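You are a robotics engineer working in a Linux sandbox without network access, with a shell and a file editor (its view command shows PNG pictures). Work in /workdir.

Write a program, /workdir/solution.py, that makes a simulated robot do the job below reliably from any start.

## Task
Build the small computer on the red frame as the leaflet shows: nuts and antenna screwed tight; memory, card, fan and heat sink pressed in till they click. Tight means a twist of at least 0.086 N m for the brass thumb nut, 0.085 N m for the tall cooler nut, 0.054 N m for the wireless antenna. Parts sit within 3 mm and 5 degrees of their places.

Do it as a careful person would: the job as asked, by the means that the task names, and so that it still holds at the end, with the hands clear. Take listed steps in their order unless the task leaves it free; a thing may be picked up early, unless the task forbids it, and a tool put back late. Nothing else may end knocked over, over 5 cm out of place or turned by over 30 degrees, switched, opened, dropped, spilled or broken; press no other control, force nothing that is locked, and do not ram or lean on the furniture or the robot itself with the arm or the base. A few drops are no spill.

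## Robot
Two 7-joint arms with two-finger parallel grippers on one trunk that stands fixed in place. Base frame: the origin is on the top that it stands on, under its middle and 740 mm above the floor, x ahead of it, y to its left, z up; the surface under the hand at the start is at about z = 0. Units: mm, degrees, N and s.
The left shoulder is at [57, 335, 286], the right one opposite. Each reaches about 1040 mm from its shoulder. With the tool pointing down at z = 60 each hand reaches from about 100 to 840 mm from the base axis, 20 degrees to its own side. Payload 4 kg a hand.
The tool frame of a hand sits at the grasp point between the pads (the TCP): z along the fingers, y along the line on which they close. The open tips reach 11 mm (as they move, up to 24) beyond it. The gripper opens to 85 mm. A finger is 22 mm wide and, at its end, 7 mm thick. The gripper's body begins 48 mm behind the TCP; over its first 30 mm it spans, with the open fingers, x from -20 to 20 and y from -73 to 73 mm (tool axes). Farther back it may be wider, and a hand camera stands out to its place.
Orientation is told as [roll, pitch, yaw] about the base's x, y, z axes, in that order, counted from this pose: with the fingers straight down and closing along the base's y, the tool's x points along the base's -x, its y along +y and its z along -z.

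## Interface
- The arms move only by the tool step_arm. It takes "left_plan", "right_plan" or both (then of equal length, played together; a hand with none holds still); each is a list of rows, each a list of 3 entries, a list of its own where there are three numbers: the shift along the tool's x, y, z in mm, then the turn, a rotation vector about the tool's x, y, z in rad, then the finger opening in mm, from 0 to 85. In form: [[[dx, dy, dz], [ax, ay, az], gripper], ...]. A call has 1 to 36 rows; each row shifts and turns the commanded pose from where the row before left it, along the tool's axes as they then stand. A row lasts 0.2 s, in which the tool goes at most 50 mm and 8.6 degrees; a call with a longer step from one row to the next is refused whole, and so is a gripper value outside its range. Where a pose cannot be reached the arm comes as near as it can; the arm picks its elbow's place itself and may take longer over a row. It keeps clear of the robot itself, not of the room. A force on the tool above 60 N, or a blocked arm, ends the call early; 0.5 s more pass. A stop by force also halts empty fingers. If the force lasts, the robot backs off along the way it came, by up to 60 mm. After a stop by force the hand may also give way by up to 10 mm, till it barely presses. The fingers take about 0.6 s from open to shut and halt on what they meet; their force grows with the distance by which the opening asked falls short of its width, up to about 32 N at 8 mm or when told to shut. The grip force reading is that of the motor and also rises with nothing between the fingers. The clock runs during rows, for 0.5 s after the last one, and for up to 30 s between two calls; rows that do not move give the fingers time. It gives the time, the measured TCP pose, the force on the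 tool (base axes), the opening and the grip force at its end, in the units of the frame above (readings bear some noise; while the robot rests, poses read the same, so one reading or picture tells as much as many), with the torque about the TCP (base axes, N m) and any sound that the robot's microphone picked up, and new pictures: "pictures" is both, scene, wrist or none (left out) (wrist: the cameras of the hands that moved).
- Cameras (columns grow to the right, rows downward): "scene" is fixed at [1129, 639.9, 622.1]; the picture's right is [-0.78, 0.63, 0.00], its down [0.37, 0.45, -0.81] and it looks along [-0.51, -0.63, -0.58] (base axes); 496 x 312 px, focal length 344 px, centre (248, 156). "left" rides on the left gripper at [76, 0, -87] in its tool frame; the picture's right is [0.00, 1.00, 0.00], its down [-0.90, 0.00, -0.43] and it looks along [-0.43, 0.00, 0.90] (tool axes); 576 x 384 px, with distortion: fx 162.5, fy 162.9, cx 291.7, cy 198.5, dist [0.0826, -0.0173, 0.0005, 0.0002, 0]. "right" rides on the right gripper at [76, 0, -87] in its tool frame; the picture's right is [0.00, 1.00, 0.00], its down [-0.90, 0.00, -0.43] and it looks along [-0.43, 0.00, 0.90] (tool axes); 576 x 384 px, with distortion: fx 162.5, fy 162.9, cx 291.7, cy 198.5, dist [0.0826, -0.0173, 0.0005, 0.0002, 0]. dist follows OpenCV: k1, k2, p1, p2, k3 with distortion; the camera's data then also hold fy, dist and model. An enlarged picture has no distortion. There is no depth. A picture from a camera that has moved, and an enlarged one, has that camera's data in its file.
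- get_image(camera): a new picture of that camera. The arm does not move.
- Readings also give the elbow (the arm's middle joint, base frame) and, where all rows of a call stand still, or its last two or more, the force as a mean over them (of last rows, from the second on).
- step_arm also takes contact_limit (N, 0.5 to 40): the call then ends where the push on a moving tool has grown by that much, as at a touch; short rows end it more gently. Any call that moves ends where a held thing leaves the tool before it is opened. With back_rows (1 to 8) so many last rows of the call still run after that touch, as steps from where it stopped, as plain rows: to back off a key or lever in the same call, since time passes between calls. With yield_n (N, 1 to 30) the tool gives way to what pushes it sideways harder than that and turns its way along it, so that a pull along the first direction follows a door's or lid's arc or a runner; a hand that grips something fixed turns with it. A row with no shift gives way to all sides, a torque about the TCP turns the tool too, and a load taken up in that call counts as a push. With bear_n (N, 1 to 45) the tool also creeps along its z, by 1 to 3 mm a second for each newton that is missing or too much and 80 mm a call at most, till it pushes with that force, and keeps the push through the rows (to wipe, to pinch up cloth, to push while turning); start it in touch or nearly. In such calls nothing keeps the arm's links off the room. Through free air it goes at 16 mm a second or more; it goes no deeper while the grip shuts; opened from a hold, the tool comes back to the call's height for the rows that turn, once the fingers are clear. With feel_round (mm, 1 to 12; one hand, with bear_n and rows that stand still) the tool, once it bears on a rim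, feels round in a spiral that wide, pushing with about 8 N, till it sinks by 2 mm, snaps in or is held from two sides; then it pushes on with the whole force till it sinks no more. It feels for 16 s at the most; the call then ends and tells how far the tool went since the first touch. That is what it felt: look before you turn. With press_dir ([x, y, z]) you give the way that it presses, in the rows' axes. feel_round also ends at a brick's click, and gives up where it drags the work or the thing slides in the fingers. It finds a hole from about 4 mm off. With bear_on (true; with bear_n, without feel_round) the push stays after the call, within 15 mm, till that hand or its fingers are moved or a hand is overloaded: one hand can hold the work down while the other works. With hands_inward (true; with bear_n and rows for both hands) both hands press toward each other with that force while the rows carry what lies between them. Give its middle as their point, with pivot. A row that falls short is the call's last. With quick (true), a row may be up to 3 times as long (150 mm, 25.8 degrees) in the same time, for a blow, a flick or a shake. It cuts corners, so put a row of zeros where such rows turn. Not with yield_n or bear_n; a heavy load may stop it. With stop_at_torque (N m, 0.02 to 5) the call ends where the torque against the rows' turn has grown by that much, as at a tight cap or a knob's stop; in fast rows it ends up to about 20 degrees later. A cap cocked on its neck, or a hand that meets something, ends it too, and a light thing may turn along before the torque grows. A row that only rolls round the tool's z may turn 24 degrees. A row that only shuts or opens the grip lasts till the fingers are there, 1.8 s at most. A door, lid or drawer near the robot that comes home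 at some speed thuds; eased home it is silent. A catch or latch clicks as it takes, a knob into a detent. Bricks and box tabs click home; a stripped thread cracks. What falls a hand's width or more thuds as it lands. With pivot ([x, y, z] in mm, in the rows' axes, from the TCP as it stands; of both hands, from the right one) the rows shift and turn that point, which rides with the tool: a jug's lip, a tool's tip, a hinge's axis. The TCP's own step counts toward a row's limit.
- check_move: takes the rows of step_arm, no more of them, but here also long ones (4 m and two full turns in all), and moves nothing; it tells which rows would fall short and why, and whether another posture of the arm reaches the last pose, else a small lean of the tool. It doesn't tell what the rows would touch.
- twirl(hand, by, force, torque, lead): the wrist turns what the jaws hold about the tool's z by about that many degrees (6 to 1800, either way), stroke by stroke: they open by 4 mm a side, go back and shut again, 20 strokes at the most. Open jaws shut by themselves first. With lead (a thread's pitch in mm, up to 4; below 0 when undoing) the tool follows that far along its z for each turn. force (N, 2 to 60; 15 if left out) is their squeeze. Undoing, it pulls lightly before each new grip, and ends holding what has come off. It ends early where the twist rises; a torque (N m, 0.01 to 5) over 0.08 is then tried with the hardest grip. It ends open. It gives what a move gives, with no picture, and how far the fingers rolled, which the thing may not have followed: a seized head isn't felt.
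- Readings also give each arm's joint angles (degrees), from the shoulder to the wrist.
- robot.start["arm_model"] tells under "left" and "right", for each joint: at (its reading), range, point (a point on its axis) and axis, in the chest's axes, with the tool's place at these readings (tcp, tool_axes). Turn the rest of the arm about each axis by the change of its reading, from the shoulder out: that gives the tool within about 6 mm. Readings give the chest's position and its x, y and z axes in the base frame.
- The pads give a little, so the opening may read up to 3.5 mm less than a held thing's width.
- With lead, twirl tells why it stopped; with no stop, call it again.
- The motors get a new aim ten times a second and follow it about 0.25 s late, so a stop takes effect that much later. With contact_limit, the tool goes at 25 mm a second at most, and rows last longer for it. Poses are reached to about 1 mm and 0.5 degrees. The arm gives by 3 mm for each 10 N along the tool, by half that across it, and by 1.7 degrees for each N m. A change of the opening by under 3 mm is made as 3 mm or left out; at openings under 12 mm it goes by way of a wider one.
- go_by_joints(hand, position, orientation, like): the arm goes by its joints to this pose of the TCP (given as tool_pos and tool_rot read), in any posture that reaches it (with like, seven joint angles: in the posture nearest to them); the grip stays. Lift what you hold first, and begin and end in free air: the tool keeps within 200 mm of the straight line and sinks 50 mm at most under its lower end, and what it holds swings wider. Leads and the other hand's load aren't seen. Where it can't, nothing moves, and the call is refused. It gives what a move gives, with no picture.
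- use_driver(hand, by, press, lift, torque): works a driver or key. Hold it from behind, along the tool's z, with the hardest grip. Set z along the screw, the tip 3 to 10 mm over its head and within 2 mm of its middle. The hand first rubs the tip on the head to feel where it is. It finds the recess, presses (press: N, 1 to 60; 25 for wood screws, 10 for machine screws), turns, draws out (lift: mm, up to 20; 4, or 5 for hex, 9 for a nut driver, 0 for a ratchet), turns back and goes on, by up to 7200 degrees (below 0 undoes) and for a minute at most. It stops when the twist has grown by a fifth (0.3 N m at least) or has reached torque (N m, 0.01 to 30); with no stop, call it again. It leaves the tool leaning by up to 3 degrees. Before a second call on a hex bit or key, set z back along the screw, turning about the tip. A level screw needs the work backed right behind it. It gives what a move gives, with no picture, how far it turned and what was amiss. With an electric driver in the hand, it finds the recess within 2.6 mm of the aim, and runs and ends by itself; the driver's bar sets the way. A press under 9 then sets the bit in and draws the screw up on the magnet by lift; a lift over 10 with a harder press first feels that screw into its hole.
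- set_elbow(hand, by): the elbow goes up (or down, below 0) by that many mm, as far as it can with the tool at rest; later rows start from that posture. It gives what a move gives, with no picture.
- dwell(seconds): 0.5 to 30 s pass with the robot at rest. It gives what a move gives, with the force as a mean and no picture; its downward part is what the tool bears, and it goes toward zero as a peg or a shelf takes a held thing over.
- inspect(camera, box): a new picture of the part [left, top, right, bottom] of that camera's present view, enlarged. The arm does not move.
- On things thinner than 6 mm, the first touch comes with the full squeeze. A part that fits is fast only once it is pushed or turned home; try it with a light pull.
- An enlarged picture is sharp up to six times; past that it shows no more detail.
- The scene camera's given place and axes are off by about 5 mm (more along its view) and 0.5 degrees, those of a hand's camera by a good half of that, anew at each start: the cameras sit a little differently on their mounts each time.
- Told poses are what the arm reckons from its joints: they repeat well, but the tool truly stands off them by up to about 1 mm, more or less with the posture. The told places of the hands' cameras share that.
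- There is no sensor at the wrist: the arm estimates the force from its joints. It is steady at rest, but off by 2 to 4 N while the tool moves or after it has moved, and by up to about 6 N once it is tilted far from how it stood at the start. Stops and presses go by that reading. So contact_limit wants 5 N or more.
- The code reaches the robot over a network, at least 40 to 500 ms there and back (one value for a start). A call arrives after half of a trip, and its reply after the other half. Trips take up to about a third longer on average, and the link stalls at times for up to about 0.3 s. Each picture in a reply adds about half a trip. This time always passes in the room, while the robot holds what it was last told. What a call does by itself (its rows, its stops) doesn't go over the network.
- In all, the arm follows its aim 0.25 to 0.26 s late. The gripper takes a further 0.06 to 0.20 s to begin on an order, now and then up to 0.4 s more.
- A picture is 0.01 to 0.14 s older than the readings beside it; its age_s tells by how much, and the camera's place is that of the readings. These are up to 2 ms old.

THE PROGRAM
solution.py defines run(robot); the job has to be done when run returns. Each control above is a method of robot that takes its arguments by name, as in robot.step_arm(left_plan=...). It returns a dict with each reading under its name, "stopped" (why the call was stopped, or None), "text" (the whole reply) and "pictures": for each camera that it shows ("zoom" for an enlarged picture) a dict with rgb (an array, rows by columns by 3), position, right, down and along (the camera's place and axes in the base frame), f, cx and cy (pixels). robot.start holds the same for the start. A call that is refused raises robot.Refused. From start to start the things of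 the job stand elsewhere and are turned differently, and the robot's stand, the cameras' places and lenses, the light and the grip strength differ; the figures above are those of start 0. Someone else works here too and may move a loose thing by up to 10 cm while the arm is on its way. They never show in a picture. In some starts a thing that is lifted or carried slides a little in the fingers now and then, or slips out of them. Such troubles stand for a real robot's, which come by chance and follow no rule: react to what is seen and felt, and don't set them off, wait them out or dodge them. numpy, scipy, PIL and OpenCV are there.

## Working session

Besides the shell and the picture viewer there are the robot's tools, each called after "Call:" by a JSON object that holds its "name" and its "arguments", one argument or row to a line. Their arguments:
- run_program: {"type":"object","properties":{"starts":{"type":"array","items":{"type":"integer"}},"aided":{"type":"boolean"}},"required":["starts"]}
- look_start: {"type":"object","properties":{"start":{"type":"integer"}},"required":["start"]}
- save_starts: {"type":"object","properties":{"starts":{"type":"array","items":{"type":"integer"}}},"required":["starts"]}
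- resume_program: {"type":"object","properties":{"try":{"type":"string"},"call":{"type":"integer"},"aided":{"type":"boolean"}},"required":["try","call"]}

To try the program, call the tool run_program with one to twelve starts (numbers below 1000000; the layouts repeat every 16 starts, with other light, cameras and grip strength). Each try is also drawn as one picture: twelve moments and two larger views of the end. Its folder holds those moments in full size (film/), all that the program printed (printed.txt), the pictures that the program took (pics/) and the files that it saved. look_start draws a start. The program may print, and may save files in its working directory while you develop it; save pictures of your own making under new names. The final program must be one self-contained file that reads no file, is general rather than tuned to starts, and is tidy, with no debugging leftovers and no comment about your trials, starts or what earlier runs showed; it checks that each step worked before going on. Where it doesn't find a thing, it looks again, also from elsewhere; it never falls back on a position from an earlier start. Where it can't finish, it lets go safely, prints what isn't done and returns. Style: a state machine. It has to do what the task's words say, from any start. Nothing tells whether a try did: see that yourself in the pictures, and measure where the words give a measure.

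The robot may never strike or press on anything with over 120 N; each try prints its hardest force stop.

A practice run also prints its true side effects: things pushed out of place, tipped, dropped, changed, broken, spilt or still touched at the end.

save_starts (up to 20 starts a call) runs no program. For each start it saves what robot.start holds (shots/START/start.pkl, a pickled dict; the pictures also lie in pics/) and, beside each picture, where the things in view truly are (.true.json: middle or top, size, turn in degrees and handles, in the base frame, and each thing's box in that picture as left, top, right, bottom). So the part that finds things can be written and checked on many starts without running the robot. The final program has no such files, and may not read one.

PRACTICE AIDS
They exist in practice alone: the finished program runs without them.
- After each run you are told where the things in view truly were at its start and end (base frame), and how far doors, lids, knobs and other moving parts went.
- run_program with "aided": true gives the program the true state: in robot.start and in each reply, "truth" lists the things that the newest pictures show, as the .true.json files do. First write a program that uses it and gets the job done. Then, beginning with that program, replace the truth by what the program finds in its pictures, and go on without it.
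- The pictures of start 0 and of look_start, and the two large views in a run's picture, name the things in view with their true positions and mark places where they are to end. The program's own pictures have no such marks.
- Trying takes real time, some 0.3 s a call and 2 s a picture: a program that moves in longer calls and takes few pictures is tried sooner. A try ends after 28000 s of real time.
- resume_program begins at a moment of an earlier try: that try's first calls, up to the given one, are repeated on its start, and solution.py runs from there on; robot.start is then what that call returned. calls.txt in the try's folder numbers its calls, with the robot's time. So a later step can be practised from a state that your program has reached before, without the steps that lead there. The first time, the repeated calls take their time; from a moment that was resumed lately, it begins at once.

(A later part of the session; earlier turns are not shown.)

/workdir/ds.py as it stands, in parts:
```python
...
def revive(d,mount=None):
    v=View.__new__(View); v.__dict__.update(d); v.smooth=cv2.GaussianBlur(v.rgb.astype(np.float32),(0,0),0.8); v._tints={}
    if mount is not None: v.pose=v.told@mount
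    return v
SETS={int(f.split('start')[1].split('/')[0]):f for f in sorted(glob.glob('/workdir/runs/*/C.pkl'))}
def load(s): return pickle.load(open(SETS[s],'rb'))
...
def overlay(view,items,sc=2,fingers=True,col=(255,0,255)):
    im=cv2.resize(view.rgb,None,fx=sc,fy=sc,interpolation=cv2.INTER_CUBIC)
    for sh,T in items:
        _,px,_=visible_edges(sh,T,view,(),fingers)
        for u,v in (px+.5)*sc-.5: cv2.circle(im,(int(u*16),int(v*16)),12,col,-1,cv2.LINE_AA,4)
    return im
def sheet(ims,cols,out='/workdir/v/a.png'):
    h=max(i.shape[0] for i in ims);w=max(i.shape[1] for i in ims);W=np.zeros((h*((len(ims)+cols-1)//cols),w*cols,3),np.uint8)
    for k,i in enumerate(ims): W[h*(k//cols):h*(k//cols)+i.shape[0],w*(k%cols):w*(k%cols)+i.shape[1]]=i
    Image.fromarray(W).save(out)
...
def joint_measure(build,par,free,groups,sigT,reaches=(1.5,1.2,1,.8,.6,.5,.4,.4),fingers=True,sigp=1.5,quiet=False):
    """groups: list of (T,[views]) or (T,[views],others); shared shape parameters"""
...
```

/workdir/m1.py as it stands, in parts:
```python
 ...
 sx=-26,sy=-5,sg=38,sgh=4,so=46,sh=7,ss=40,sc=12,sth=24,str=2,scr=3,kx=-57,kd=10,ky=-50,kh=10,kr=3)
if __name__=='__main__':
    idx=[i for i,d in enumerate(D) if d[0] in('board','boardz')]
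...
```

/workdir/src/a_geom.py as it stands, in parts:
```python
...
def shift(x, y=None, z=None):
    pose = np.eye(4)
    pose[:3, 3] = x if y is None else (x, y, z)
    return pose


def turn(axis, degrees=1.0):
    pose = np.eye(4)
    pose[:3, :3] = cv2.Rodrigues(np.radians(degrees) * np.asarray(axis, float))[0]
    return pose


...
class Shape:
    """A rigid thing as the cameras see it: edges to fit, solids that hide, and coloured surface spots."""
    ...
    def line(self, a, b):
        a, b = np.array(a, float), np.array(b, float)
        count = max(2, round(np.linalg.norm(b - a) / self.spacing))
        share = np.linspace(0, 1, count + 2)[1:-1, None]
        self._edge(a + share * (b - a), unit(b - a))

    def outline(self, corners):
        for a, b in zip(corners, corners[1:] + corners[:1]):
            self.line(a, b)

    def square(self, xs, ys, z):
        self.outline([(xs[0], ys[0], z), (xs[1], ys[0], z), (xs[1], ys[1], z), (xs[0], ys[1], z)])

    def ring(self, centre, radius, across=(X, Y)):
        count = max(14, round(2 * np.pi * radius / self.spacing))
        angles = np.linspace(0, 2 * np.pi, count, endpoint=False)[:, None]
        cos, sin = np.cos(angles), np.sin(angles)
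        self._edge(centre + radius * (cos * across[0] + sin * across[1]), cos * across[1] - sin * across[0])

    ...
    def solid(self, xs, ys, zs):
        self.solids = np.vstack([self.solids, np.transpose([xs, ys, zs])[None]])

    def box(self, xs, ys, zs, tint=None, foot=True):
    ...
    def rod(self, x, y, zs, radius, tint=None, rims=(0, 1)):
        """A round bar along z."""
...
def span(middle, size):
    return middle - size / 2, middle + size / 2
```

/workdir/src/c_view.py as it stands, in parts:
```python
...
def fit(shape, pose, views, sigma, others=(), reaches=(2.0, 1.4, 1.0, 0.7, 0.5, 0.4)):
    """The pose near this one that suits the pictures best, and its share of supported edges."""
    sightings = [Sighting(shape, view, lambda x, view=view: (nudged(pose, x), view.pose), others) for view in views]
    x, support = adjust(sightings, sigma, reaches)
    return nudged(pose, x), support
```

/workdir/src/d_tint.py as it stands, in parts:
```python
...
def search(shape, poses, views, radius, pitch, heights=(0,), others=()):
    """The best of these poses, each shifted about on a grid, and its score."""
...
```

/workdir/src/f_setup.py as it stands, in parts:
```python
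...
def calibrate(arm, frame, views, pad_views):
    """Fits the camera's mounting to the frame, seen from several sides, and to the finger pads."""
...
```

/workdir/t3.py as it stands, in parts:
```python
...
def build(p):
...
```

Call:
{"name": "run_program", "arguments": {
  "starts": [4,5,15,16],
  "aided": true
}}

```text
start 4: the program ran to its end; ended at 226 s after 114 calls; force stops 0; side effects: none; picture: runs/011_start4/film.png
truly, at the start (base frame, mm): small power supply middle [650.0, 300.0, 26.0], turned 90.0 degrees; mini motherboard middle [625.0, -295.0, 46.0], turned 90.0 degrees; processor chip middle [680.0, 370.0, 19.0], turned 90.0 degrees; copper cooler block middle [465.0, -380.0, 19.0], turned 90.0 degrees; storage drive middle [440.0, 200.0, 56.0], turned 90.0 degrees; storage drive middle [440.0, 305.0, 56.0], turned 90.0 degrees; brass thumb nut middle [574.0, 320.0, 14.0], turned 83.0 degrees; brass thumb nut middle [715.0, 129.0, 14.0], turned 87.0 degrees; tall cooler nut middle [435.0, 45.0, 25.0], turned 90.0 degrees; tall cooler nut middle [435.0, 105.0, 25.0], turned 90.0 degrees; memory module middle [635.0, 180.0, 25.0], turned 90.0 degrees; memory module middle [635.0, 225.0, 25.0], turned 90.0 degrees; cooler fan middle [419.0, -279.0, 14.0], turned 58.0 degrees; chipset heat sink middle [578.0, -188.0, 15.0], turned 142.0 degrees; slim graphics card middle [357.0, -145.0, 8.0], turned -83.0 degrees; wireless antenna middle [495.0, 375.0, 35.0], turned 90.0 degrees
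truly, at the end (base frame, mm): small power supply middle [650.0, 300.0, 26.0], turned 90.0 degrees; mini motherboard middle [625.0, -295.0, 46.0], turned 90.0 degrees; processor chip middle [680.0, 370.0, 19.0], turned 90.0 degrees; copper cooler block middle [465.0, -380.0, 19.0], turned 90.0 degrees; storage drive middle [440.0, 200.0, 56.0], turned 90.0 degrees; storage drive middle [440.0, 305.0, 56.0], turned 90.0 degrees; brass thumb nut middle [574.0, 320.0, 14.0], turned 83.0 degrees; brass thumb nut middle [715.0, 129.0, 14.0], turned 87.0 degrees; tall cooler nut middle [435.0, 45.0, 25.0], turned 90.0 degrees; tall cooler nut middle [435.0, 105.0, 25.0], turned 90.0 degrees; memory module middle [635.0, 180.0, 25.0], turned 90.0 degrees; memory module middle [635.0, 225.0, 25.0], turned 90.0 degrees; cooler fan middle [419.0, -279.0, 14.0], turned 58.0 degrees; chipset heat sink middle [578.0, -188.0, 15.0], turned 142.0 degrees; slim graphics card middle [357.0, -145.0, 8.0], turned -83.0 degrees; wireless antenna middle [495.0, 375.0, 35.0], turned 90.0 degrees
left 15.8 [-9.5 12.2  1.3 90.2 -0.4 77.7 89.9] (np.float64(0.3162277660168559), np.float64(0.23426868779292245))
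right 19.2 [-12.8  12.4  -3.2  90.1   0.8  77.6  90.1] (np.float64(0.6633249580710937), np.float64(0.14838661614760126))

start 5: the program ran to its end; ended at 209 s after 114 calls; force stops 0; side effects: none; picture: runs/011_start5/film.png
truly, at the start (base frame, mm): small power supply middle [750.0, 300.0, 26.0], turned 90.0 degrees; mini motherboard middle [725.0, -295.0, 46.0], turned 90.0 degrees; processor chip middle [780.0, 370.0, 19.0], turned 90.0 degrees; copper cooler block middle [565.0, -380.0, 19.0], turned 90.0 degrees; storage drive middle [540.0, 200.0, 56.0], turned 90.0 degrees; storage drive middle [540.0, 305.0, 56.0], turned 90.0 degrees; brass thumb nut middle [677.0, 303.0, 14.0], turned -85.0 degrees; brass thumb nut middle [839.0, 300.0, 7.0], turned 91.0 degrees; tall cooler nut middle [535.0, 45.0, 25.0], turned 90.0 degrees; tall cooler nut middle [535.0, 105.0, 25.0], turned 90.0 degrees; memory module middle [735.0, 180.0, 25.0], turned 90.0 degrees; memory module middle [735.0, 225.0, 25.0], turned 90.0 degrees; cooler fan middle [501.0, -232.0, 13.0], turned 156.0 degrees; chipset heat sink middle [576.0, -297.0, 15.0], turned -61.0 degrees; slim graphics card middle [497.0, -118.0, 36.0], turned 63.0 degrees; wireless antenna middle [595.0, 375.0, 35.0], turned 90.0 degrees
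truly, at the end (base frame, mm): small power supply middle [750.0, 300.0, 26.0], turned 90.0 degrees; mini motherboard middle [725.0, -295.0, 46.0], turned 90.0 degrees; processor chip middle [780.0, 370.0, 19.0], turned 90.0 degrees; copper cooler block middle [565.0, -380.0, 19.0], turned 90.0 degrees; storage drive middle [540.0, 200.0, 56.0], turned 90.0 degrees; storage drive middle [540.0, 305.0, 56.0], turned 90.0 degrees; brass thumb nut middle [677.0, 303.0, 14.0], turned -85.0 degrees; brass thumb nut middle [839.0, 300.0, 7.0], turned 91.0 degrees; tall cooler nut middle [535.0, 45.0, 25.0], turned 90.0 degrees; tall cooler nut middle [535.0, 105.0, 25.0], turned 90.0 degrees; memory module middle [735.0, 180.0, 25.0], turned 90.0 degrees; memory module middle [735.0, 225.0, 25.0], turned 90.0 degrees; cooler fan middle [501.0, -232.0, 13.0], turned 156.0 degrees; chipset heat sink middle [576.0, -297.0, 15.0], turned -61.0 degrees; slim graphics card middle [497.0, -118.0, 36.0], turned 63.0 degrees; wireless antenna middle [595.0, 375.0, 35.0], turned 90.0 degrees
left 15.0 [-10.1  12.3   0.4  90.1  -0.1  77.7  89.9] (np.float64(0.5385164807134356), np.float64(0.08429786756259938))
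right 18.3 [-11.8  12.4  -1.6  90.    0.1  77.8  90.8] (np.float64(0.29999999999999244), np.float64(0.2858291063633927))

start 15: the program ran to its end; ended at 205 s after 114 calls; force stops 0; side effects: none; picture: runs/011_start15/film.png
truly, at the start (base frame, mm): small power supply middle [650.0, 300.0, 26.0], turned 90.0 degrees; mini motherboard middle [625.0, -295.0, 46.0], turned 90.0 degrees; processor chip middle [680.0, 370.0, 19.0], turned 90.0 degrees; copper cooler block middle [465.0, -380.0, 19.0], turned 90.0 degrees; storage drive middle [440.0, 200.0, 56.0], turned 90.0 degrees; storage drive middle [440.0, 305.0, 56.0], turned 90.0 degrees; brass thumb nut middle [420.0, 421.0, 7.0], turned 180.0 degrees; brass thumb nut middle [597.0, 427.0, 8.0], turned 122.0 degrees; tall cooler nut middle [435.0, 45.0, 25.0], turned 90.0 degrees; tall cooler nut middle [435.0, 105.0, 25.0], turned 90.0 degrees; memory module middle [635.0, 180.0, 25.0], turned 90.0 degrees; memory module middle [635.0, 225.0, 25.0], turned 90.0 degrees; cooler fan middle [399.0, -246.0, 13.0], turned -117.0 degrees; chipset heat sink middle [516.0, -217.0, 15.0], turned 102.0 degrees; slim graphics card middle [382.0, -106.0, 12.0], turned -91.0 degrees; wireless antenna middle [495.0, 375.0, 35.0], turned 90.0 degrees
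truly, at the end (base frame, mm): small power supply middle [650.0, 300.0, 26.0], turned 90.0 degrees; mini motherboard middle [625.0, -295.0, 46.0], turned 90.0 degrees; processor chip middle [680.0, 370.0, 19.0], turned 90.0 degrees; copper cooler block middle [465.0, -380.0, 19.0], turned 90.0 degrees; storage drive middle [440.0, 200.0, 56.0], turned 90.0 degrees; storage drive middle [440.0, 305.0, 56.0], turned 90.0 degrees; brass thumb nut middle [420.0, 421.0, 7.0], turned 180.0 degrees; brass thumb nut middle [597.0, 427.0, 8.0], turned 122.0 degrees; tall cooler nut middle [435.0, 45.0, 25.0], turned 90.0 degrees; tall cooler nut middle [435.0, 105.0, 25.0], turned 90.0 degrees; memory module middle [635.0, 180.0, 25.0], turned 90.0 degrees; memory module middle [635.0, 225.0, 25.0], turned 90.0 degrees; cooler fan middle [399.0, -246.0, 13.0], turned -117.0 degrees; chipset heat sink middle [516.0, -217.0, 15.0], turned 102.0 degrees; slim graphics card middle [382.0, -106.0, 12.0], turned -91.0 degrees; wireless antenna middle [495.0, 375.0, 35.0], turned 90.0 degrees
left 12.8 [-11.1  12.4  -0.8  90.    0.   77.7  91. ] (np.float64(0.4690415759823527), np.float64(0.22496090682144246))
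right 16.2 [-9.2 12.2  1.7 90.2 -0.5 77.6 91.3] (np.float64(0.4242640687119178), np.float64(0.234615102690086))

start 16: the program ran to its end; ended at 220 s after 114 calls; force stops 0; side effects: none; picture: runs/011_start16/film.png
truly, at the start (base frame, mm): small power supply middle [750.0, 300.0, 26.0], turned 90.0 degrees; mini motherboard middle [725.0, -295.0, 46.0], turned 90.0 degrees; processor chip middle [780.0, 370.0, 19.0], turned 90.0 degrees; copper cooler block middle [565.0, -380.0, 19.0], turned 90.0 degrees; storage drive middle [540.0, 200.0, 56.0], turned 90.0 degrees; storage drive middle [540.0, 305.0, 56.0], turned 90.0 degrees; brass thumb nut middle [476.0, 220.0, 8.0], turned 112.0 degrees; brass thumb nut middle [694.0, 355.0, 14.0], turned 140.0 degrees; tall cooler nut middle [535.0, 45.0, 25.0], turned 90.0 degrees; tall cooler nut middle [535.0, 105.0, 25.0], turned 90.0 degrees; memory module middle [735.0, 180.0, 25.0], turned 90.0 degrees; memory module middle [735.0, 225.0, 25.0], turned 90.0 degrees; cooler fan middle [522.0, -300.0, 14.0], turned 119.0 degrees; chipset heat sink middle [533.0, -203.0, 15.0], turned 71.0 degrees; slim graphics card middle [535.0, -75.0, 38.0], turned 90.0 degrees; wireless antenna middle [595.0, 375.0, 35.0], turned 90.0 degrees
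truly, at the end (base frame, mm): small power supply middle [750.0, 300.0, 26.0], turned 90.0 degrees; mini motherboard middle [725.0, -295.0, 46.0], turned 90.0 degrees; processor chip middle [780.0, 370.0, 19.0], turned 90.0 degrees; copper cooler block middle [565.0, -380.0, 19.0], turned 90.0 degrees; storage drive middle [540.0, 200.0, 56.0], turned 90.0 degrees; storage drive middle [540.0, 305.0, 56.0], turned 90.0 degrees; brass thumb nut middle [476.0, 220.0, 8.0], turned 112.0 degrees; brass thumb nut middle [694.0, 355.0, 14.0], turned 140.0 degrees; tall cooler nut middle [535.0, 45.0, 25.0], turned 90.0 degrees; tall cooler nut middle [535.0, 105.0, 25.0], turned 90.0 degrees; memory module middle [735.0, 180.0, 25.0], turned 90.0 degrees; memory module middle [735.0, 225.0, 25.0], turned 90.0 degrees; cooler fan middle [522.0, -300.0, 14.0], turned 119.0 degrees; chipset heat sink middle [533.0, -203.0, 15.0], turned 71.0 degrees; slim graphics card middle [535.0, -75.0, 38.0], turned 90.0 degrees; wireless antenna middle [595.0, 375.0, 35.0], turned 90.0 degrees
left 13.1 [-10.6  12.1  -0.2  90.4   0.   77.3  91.1] (np.float64(0.37416573867740327), np.float64(0.34923211711551827))
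right 16.4 [-10.7  12.2  -0.1  90.2  -0.2  77.5  91.2] (np.float64(0.8124038404635778), np.float64(0.25137661352444696))
```

```bash
cd /workdir && python3 - <<'E'
from ds import *
C=load(5)
for n in('left','right'):
    L=[l for l in C['log'] if l[0]==n]
    for l in L[::2]: print(n[0],l[1][:3,3].round(),l[2].round())
s=pickle.load(open('shots/15/start.pkl','rb')); print(s['arm_model']['right'])
E
```

```text
l [638.  43. 210.] [ 23.  53. -11.  42.   9.  86.  86.]
l [610.  13. 140.] [ 40.  53.  24.  55. -20.  74. -69.]
l [635. 108. 229.] [ 17.  47. -10.  50.   7.  83.  65.]
l [635. 448. 230.] [-16.  42.  -9.  60.   6.  79.  98.]
l [595. 375. 139.] [  6.  40.  19.  82. -14.  60.   0.]
l [759. 369. 140.] [ -3.  66.   1.  26.  -1.  88. 110.]
l [540. 305. 166.] [ 23.  33.  32.  93. -20.  60.   7.]
l [677. 303. 140.] [  4.  50.   3.  60.  -3.  70. 111.]
l [750. 300. 165.] [  6.  64.  17.  27. -15.  91.  -6.]
l [759. 303. 139.] [  3.  66.   4.  25.  -3.  89. 111.]
l [735. 225. 165.] [ 14.  62.  20.  31. -18.  89.  -5.]
l [540. 200. 164.] [  8.  34. -11.  89.   7.  58. 104.]
l [736. 180. 165.] [14. 64.  7. 25. -6. 91. -8.]
l [535. 105. 139.] [ 10.  41. -27.  84.  20.  60.  94.]
l [535.  45. 140.] [33. 42.  4. 77. -3. 62. -8.]
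r [644. -72. 209.] [ 20.  51. -10.  45.   8.  84.  87.]
r [618. -40. 140.] [ 38.  53.  26.  58. -21.  74. -68.]
r [ 635. -142.  232.] [15. 45. -8. 54.  6. 82. 69.]
r [ 636. -482.  230.] [-19.  43.  -9.  57.   6.  80. 102.]
r [ 565. -380.  140.] [  7.  37.  21.  89. -15.  57.   3.]
r [ 576. -297.  140.] [ -5.  38. -14.  86.  10.  57. 103.]
r [ 725. -295.  165.] [ 5. 57.  8. 40. -7. 83. -6.]
r [ 501. -232.  140.] [ -5.  33. -26.  99.  18.  52.  95.]
r [ 497. -118.  164.] [26. 32.  0. 91. -0. 57. -9.]
{'at': [26.22, 24.39, -11.36, 79.78, 4.83, 76.3, 142.26], 'range': [[-175.0, 175.0], [-126.0, 126.0], [-175.0, 175.0], [2.0, 145.0], [-175.0, 175.0], [-117.0, 117.0], [-175.0, 175.0]], 'point': [[60.0, -330.0, -128.3], [62.4, -334.8, 0.0], [143.1, -302.2, 191.6], [217.3, -258.7, 383.8], [373.7, -129.7, 334.9], [455.0, -66.5, 309.8], [454.9, -66.5, 142.3]], 'axis': [[0.0, 0.0, 1.0], [-0.4418, 0.8971, 0.0], [-0.3705, -0.1825, -0.9107], [-0.5941, 0.8003, 0.0813], [-0.7684, -0.5945, 0.2369], [-0.612, 0.7909, -0.0004], [-0.0002, 0.0004, 1.0]], 'slides': [False, False, False, False, False, False, False], 'tcp': [454.9, -66.5, 0.3], 'tool_axes': [[-1.0, 0.0001, -0.0002], [0.0001, 1.0, -0.0004], [0.0002, -0.0004, -1.0]]}
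```

```bash
cd /workdir && python3 - <<'E'
from ds import *
ims=[]
for s,names in((5,('nut','fan','card','sink')),(15,('nut','card','sink'))):
    for n,t,d in load(s)['close']:
        if any(k in t['name'] for k in names) and 'tall' not in t['name']: ims.append(cv2.resize(d['rgb'],None,fx=.8,fy=.8,interpolation=cv2.INTER_AREA))
for n,t,d in load(16)['close']:
    if 'card' in t['name']: ims.append(cv2.resize(d['rgb'],None,fx=.8,fy=.8,interpolation=cv2.INTER_AREA))
sheet(ims,4)
E
```

```text
(no output)
```

View /workdir/v/a.png

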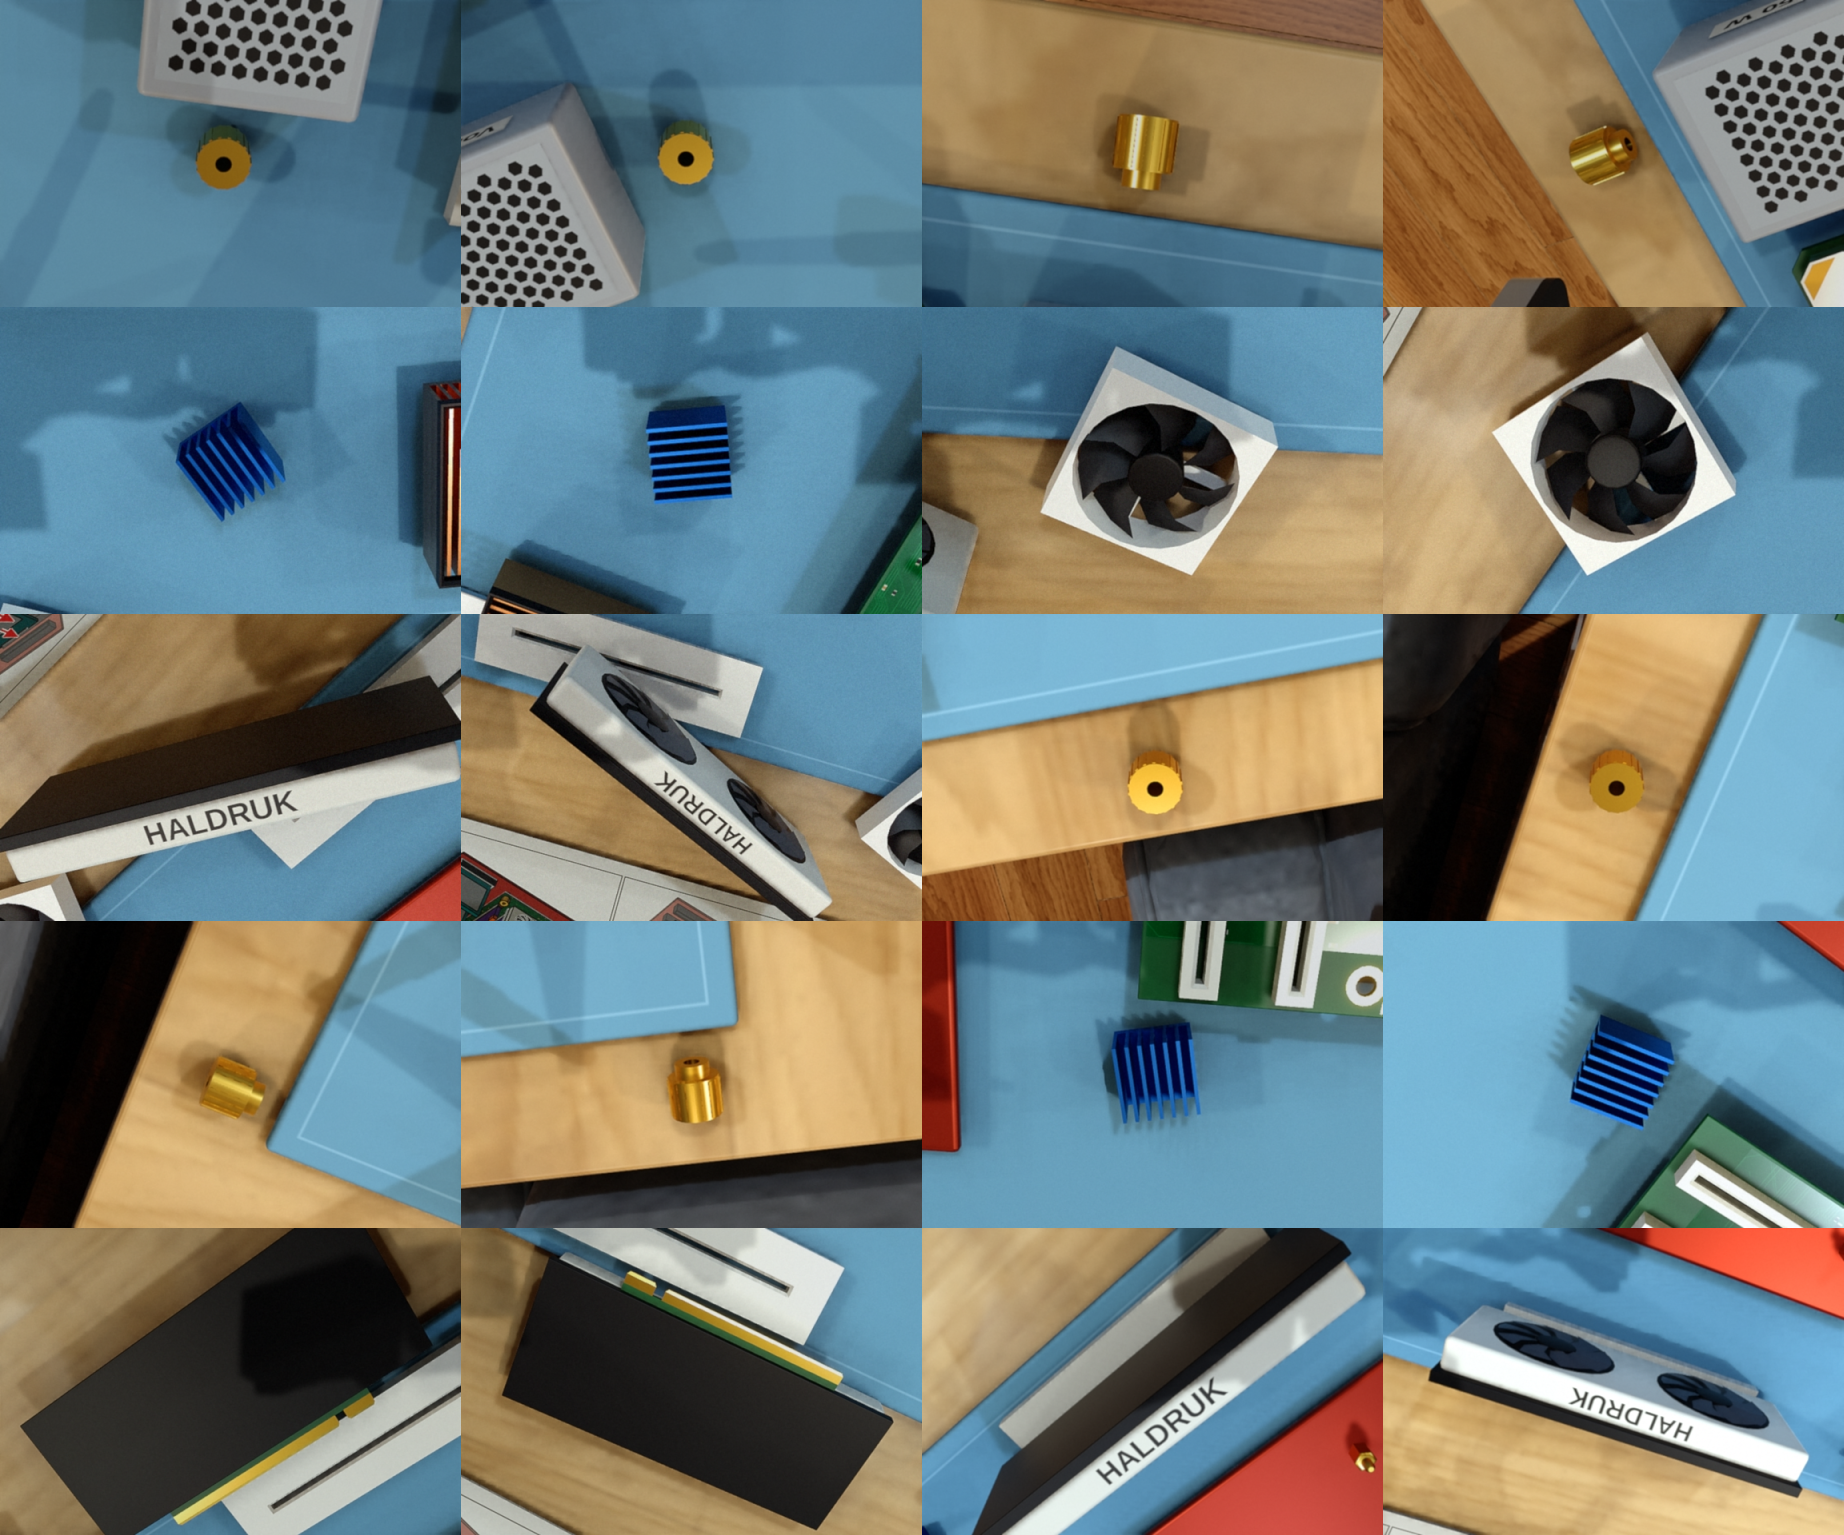

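```bash
cd /workdir && python3 - <<'E'
from ds import *
ims=[]
for s,names in ((15,('drive','power','proc','cooler block')),):
    for n,t,d in load(s)['close']:
        if any(k in t['name'] for k in names): ims.append(cv2.resize(d['rgb'],None,fx=.7,fy=.7,interpolation=cv2.INTER_AREA)); print(t['name'],d['told'][:3,3]-t['centre'])
for s in (8,10):
  for d in load(s)['left']['sv'][1:]: ims.append(cv2.resize(d['rgb'],None,fx=.7,fy=.7,interpolation=cv2.INTER_AREA))
for d in load(3)['left']['sv'][1:]: ims.append(cv2.resize(d['rgb'],None,fx=.7,fy=.7,interpolation=cv2.INTER_AREA))
sheet(ims,4)
E
```

```text
processor chip [ 73.6  16.6 208.6]
processor chip [-22.1 -74.4 207.1]
storage drive [-31.5 -68.8 196.9]
storage drive [ 75.8   7.4 196.6]
small power supply [ 75.4   9.  226. ]
small power supply [-31.2 -70.3 226.2]
storage drive [ 74.8 -12.6 196.1]
storage drive [-49.2 -59.5 196.6]
copper cooler block [-17.8  74.8 207.4]
copper cooler block [ 74.1 -21.1 207.6]
```

View /workdir/v/a.png

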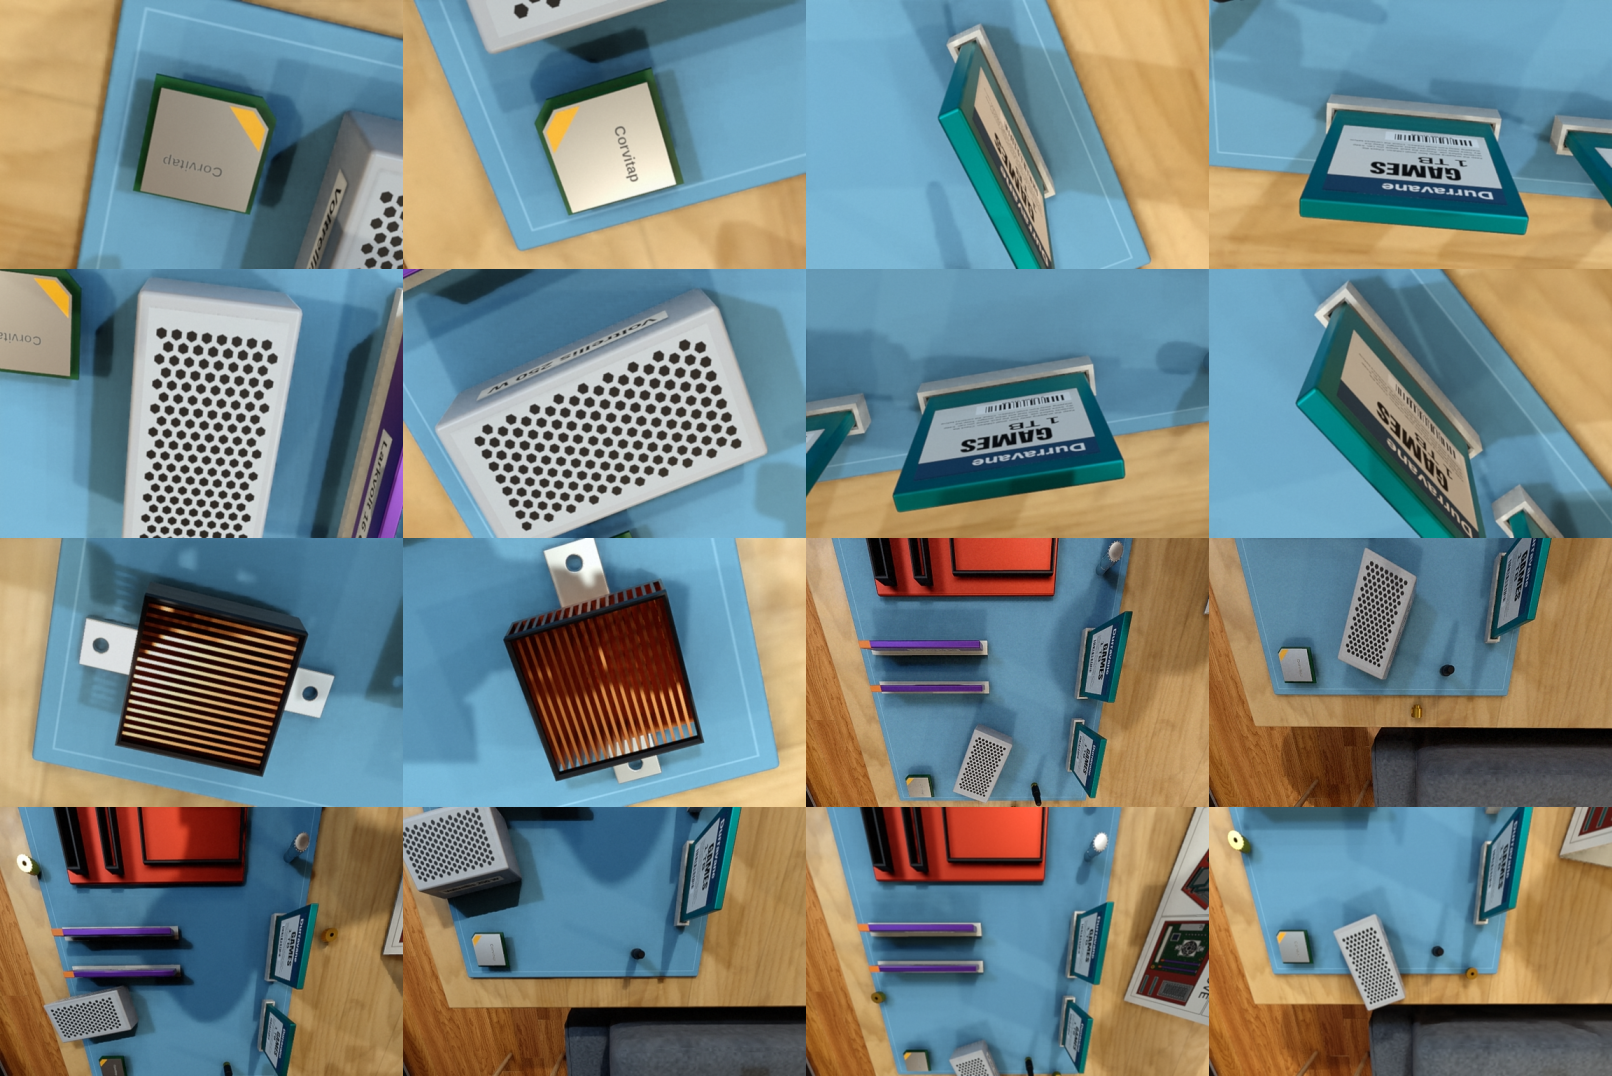

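```bash
cd /workdir && cat > m5.py <<'E'
from ds import *
import os
def calib_all():
    res=pickle.load(open('calres2.pkl','rb')) if os.path.exists('calres2.pkl') else {}
    for s in SETS:
        for n in('left','right'):
            if (s,n) not in res:
                C=load(s); res[s,n]=calibrate(None,C['frame'],[revive(d) for d in C[n]['cal']],[revive(C[n]['pads'])])[:2]
    pickle.dump(res,open('calres2.pkl','wb')); return res
CAL=calib_all()
def closes(name,starts=(4,5,15,16),test=lambda t:True):
    out={}
    for s in starts:
        for n,t,d in load(s)['close']:
            if name in t['name'] and test(t): out.setdefault((s,tuple(t['centre'])),(t,[]))[1].append(revive(d,CAL[s,n][0]))
    return list(out.values())
def groups(name,sh,**k):
    G_=[]
    for t,vs in closes(name,test=lambda t:t['tilt']<2,**k):
        T=shift(*t['centre'][:2],t['foot_top_z'][0])@turn(Z,t['yaw']-90)
        G_.append((fit(sh,T,vs,(2,2,.3,.1,.1,1),reaches=(3,2,1.5,1))[0],vs))
    return G_
def show(build,par,Ts,G_,ks=(0,1)):
    return [overlay(v,[(build(par),Ts[k])],1,col=(0,255,0)) for k in ks for v in G_[k][1]]
if __name__=='__main__':
    ims=[]
    def run(name,build,par,free,ks=(0,),**k):
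        G_=groups(name,build(par),**k); print(name,len(G_),end=' ')
        par,Ts=joint_measure(build,par,free,G_,[2,2,.5,.1,.1,1]); ims.extend(show(build,par,Ts,G_,ks)); print('   z',[round(T[2,3],1) for T in Ts])
    def nut(p):
        s=Shape(1.0); s.rod(0,0,(4,p['h']),p['r']); s.ring(np.array([0,0,p['h']]),p['i']); return s
    run('thumb',nut,dict(h=16,r=7.4,i=2.2),['r','i'])
    def tall(p):
        s=Shape(1.0); s.rod(0,0,(p['k'],p['h']-1),p['r'],rims=(0,)); s.rod(0,0,(0,p['k']),p['b'],rims=(0,)); s.ring(np.array([0,0,p['h']]),p['t']); return s
    run('tall',tall,dict(h=37,r=6.8,k=22,b=5.8,t=6.2),['r','k','b','t','h'])
    def ant(p):
        s=Shape(1.0); s.rod(0,0,(0,p['k']),p['r']); s.ring(np.array([0,0,p['b']]),p['r']); s.rod(0,0,(p['k'],p['h']),p['t'],rims=(1,)); return s
    run('antenna',ant,dict(k=32,r=6,b=10,h=56,t=4.7),['k','r','b','h','t'])
    def cpu(p):
        s=Shape(1.5)
        for a,c,z0,z1 in((p['a'],p['c'],0,p['z']),(p['l'],p['d'],p['z'],p['h'])):
            s.solid((-a,a),(c-a,a),(z0,z1)); s.solid((-a,a-c),(-a,a),(z0,z1))
            for z in(z0,z1): s.outline([(-a,-a,z),(a-c,-a,z),(a,c-a,z),(a,a,z),(-a,a,z)])
        return s
    run('processor',cpu,dict(a=20,c=5,z=1.6,l=18,d=4.5,h=6),['a','c','z','l','d','h'])
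    def fan(p):
        s=Shape(1.5); s.box(span(0,p['w']),span(0,p['w']),(0,p['h'])); s.ring(np.array([0,0,p['h']]),p['r']); return s
    run('fan',fan,dict(w=50,h=15,r=23.5),['w','h','r'])
    def sink(p):
        s=Shape(1.5); s.box(span(0,p['w']),span(0,p['v']),(0,p['h'])); return s
    run('sink',sink,dict(w=22,v=22,h=17),['w','v','h'])
    def psu(p):
        s=Shape(2); s.box(span(0,p['w']),span(0,p['v']),(0,p['h'])); return s
    run('power',psu,dict(w=99,v=53,h=39.3),['w','v','h'])
    def mem(p):
        s=Shape(2); s.box(span(0,p['w']),span(0,p['v']),(10,p['h']),foot=False); s.line((p['o'],-3,p['h']),(p['o'],3,p['h'])); return s
    run('memory',mem,dict(w=133,v=6.5,h=38,o=53.8),['w','v','h','o'])
    def drive(p):
        s=Shape(2); s.box(span(0,p['w']),span(0,p['v']),(12,p['h']),foot=False); return s
    run('drive',drive,dict(w=7,v=70,h=100),['w','v','h'])
    def cooler(p):
        s=Shape(1.5); s.box(span(0,p['w']),span(0,p['v']),(3,p['h']),foot=False); s.square(span(0,p['i']),span(0,p['i']),p['h'])
        s.box(span(0,p['t']),span(0,p['u']),(0,p['z']),foot=False)
        for x in(-p['x'],p['x']): s.ring(np.array([x,0,p['z']]),p['r'])
        return s
    run('cooler block',cooler,dict(w=54,v=54,h=26,i=50.8,t=93.7,u=17.7,z=2.5,x=40,r=2.77),list('wvhituzxr'))
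    sheet([cv2.resize(i,None,fx=.8,fy=.8,interpolation=cv2.INTER_AREA) for i in ims],4)
E
python3 m5.py
```

```text
thumb 6 support 0.86 {'r': 7.4, 'i': 2.25}
   z [np.float64(5.3), np.float64(5.0), np.float64(6.5), np.float64(-0.2), np.float64(6.0), np.float64(0.6)]
tall 8 support 0.71 {'r': 7.08, 'k': 20.25, 'b': 5.51, 't': 6.54, 'h': 36.34}
   z [np.float64(5.6), np.float64(5.6), np.float64(6.1), np.float64(6.1), np.float64(6.1), np.float64(5.8), np.float64(6.0), np.float64(6.0)]
antenna 4 support 0.81 {'k': 31.27, 'r': 6.08, 'b': 9.34, 'h': 53.81, 't': 4.62}
   z [np.float64(4.9), np.float64(5.2), np.float64(5.9), np.float64(6.2)]
processor 4 support 0.96 {'a': 20.1, 'c': 6.33, 'z': 0.11, 'l': 17.57, 'd': 5.63, 'h': 5.6}
   z [np.float64(15.7), np.float64(17.1), np.float64(16.9), np.float64(17.3)]
fan 2 support 0.85 {'w': 49.86, 'h': 15.24, 'r': 23.37}
   z [np.float64(6.7), np.float64(7.6)]
sink 4 support 0.78 {'w': 21.79, 'v': 22.1, 'h': 16.84}
   z [np.float64(6.5), np.float64(6.2), np.float64(5.6), np.float64(7.1)]
power 4 support 0.77 {'w': 99.11, 'v': 53.0, 'h': 39.48}
   z [np.float64(5.2), np.float64(6.0), np.float64(6.6), np.float64(6.8)]
memory 8 support 0.91 {'w': 133.0, 'v': 6.11, 'h': 36.92, 'o': 54.41}
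   z [np.float64(4.6), np.float64(5.2), np.float64(5.2), np.float64(6.1), np.float64(5.7), np.float64(5.8), np.float64(5.6), np.float64(6.0)]
drive 8 support 0.86 {'w': 6.38, 'v': 68.91, 'h': 99.67}
   z [np.float64(5.3), np.float64(5.2), np.float64(5.5), np.float64(5.4), np.float64(6.0), np.float64(5.8), np.float64(5.9), np.float64(6.0)]
cooler block 4 support 0.78 {'w': 53.6, 'v': 54.06, 'h': 26.35, 'i': 49.89, 't': 92.89, 'u': 17.48, 'z': 3.47, 'x': 39.82, 'r': 2.88}
   z [np.float64(5.3), np.float64(6.8), np.float64(5.6), np.float64(6.6)]
```

View /workdir/v/a.png

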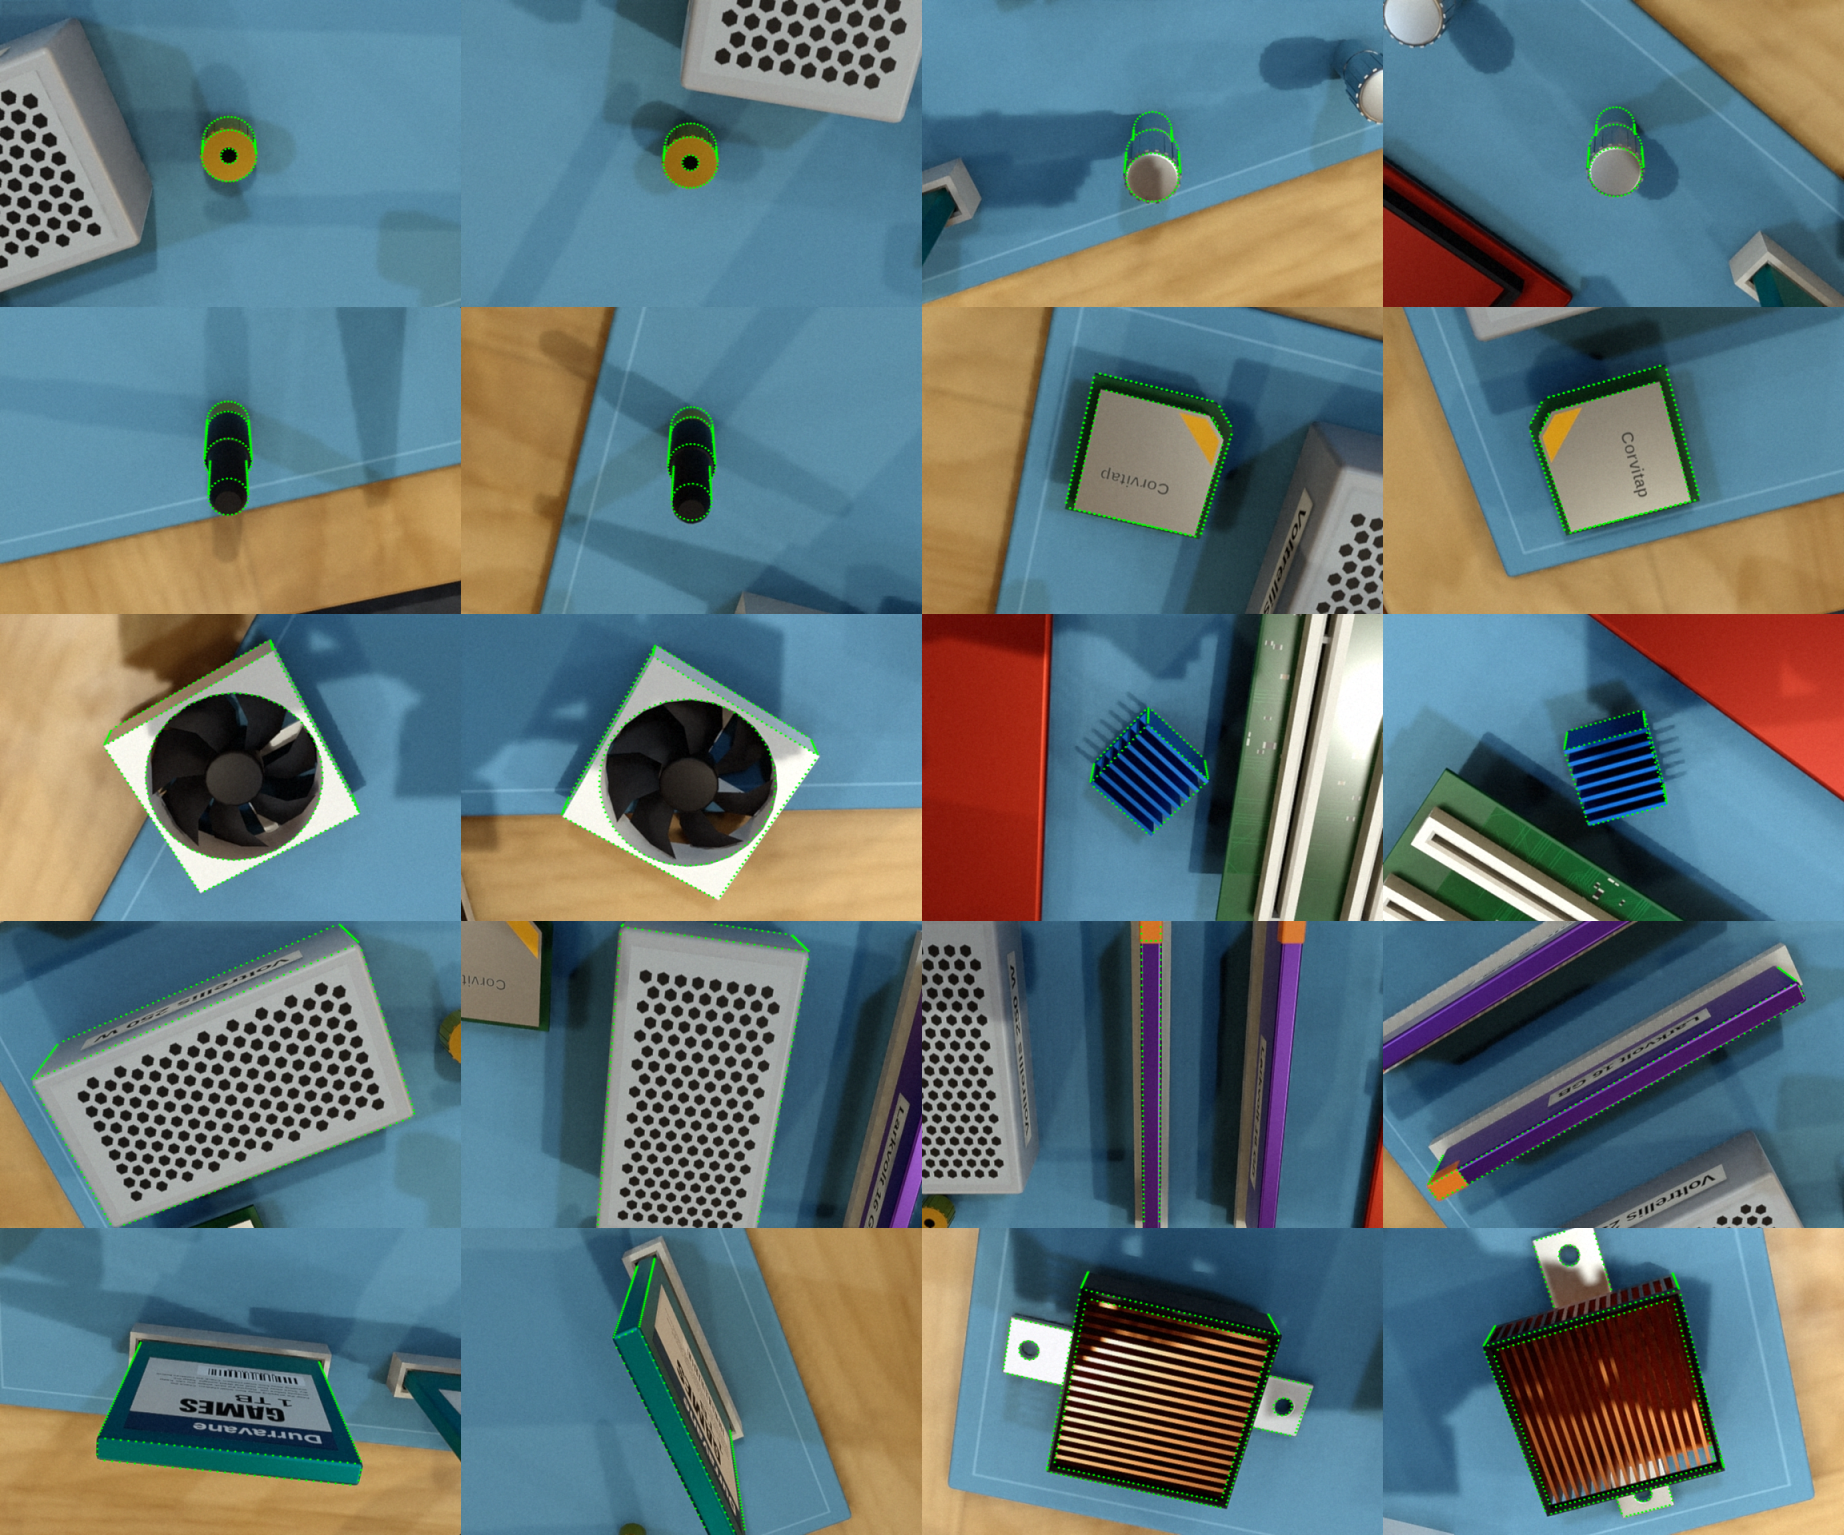

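```bash
cd /workdir && cat > m6.py <<'E'
from m5 import *
def card(p):
    s=Shape(2.0)
    s.box((p['b0'],p['b1']),span(0,p['bl']),(p['bz'],p['bh']))
    s.box((p['b1'],p['s1']),span(0,p['sl']),(p['sz'],p['sh']))
    s.spacing=1
    s.box((p['c0'],p['c0']+1.6),(p['y0'],p['y1']),(p['cz'],4.5),foot=True)
    return s
par=dict(b0=-8,b1=-4,bl=136,bz=8,bh=64,s1=8,sl=133,sz=8,sh=63,c0=-4,y0=-43,y1=43,cz=0)
sh=card(par); G_=[]
for t,vs in closes('card'):
    c=np.array(t['centre']); print(t)
    if t['tilt']>60: Ps=[shift(c)@turn(Z,y)@turn(Y,t['tilt'])@shift(0,0,-32) for y in np.arange(160,200,1.5)]
    else: Ps=[shift(c)@turn(Z,t['yaw']-90+y)@turn(Y,k)@turn(X,m)@shift(0,0,-32) for y in (-3,0,3) for k in (-6,-3,0,3,6) for m in (-3,0,3)]
    T,sc=search(sh,Ps,vs,4,1,heights=(-2,0,2)); T,su=fit(sh,T,vs,(2,2,2,2,2,2),reaches=(3,2,1.5,1)); G_.append((T,vs)); print(G(T),su)
par,Ts=joint_measure(card,par,[k for k in par if k not in('b0','cz')],G_,[2,2,2,2,2,2],reaches=(3,2.5,2,1.5,1.2,1,.8,.6,.5,.4))
print([G(T) for T in Ts])
sheet(show(card,par,Ts,G_,range(4)),3)
E
python3 m6.py
```

```text
{'name': 'slim graphics card', 'centre': [357.0, -145.0, 8.0], 'size': [136.0, 16.0, 64.0], 'yaw': -83.0, 'tilt': 90, 'foot_top_z': [0.0, 17.0]}
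[ 387.96 -140.64   10.37  125.76    8.35 -121.73] 0.8664047151277013
{'name': 'slim graphics card', 'centre': [497.0, -118.0, 36.0], 'size': [136.0, 16.0, 64.0], 'yaw': 63.0, 'tilt': 6, 'foot_top_z': [-2.0, 74.0]}
[ 497.56 -115.81    3.57    4.82   -2.    -27.08] 0.8111801242236025
{'name': 'slim graphics card', 'centre': [382.0, -106.0, 12.0], 'size': [136.0, 16.0, 64.0], 'yaw': -91.0, 'tilt': 97, 'foot_top_z': [0.0, 24.0]}
[ 414.4  -106.4    16.86 -135.47    1.11  117.43] 0.9037433155080213
{'name': 'slim graphics card', 'centre': [535.0, -75.0, 38.0], 'size': [136.0, 16.0, 64.0], 'yaw': 90.0, 'tilt': 0, 'foot_top_z': [6.0, 70.0]}
[535.17 -75.27   5.28  -0.11   0.09  -0.28] 0.7542857142857143
support 0.81 {'b1': -4.15, 'bl': 135.2, 'bz': 7.14, 'bh': 64.02, 's1': 7.89, 'sl': 133.0, 'sz': 7.77, 'sh': 60.66, 'c0': -5.26, 'y0': -42.49, 'y1': 40.47}
[array([ 387.85, -140.37,    9.75,  124.84,    8.05, -122.19]), array([ 497.57, -115.32,    5.42,    4.9 ,   -2.31,  -27.09]), array([ 414.45, -106.7 ,   15.34, -134.13,    1.15,  119.11]), array([534.98, -74.82,   7.21,   0.02,  -0.02,  -0.39])]
```

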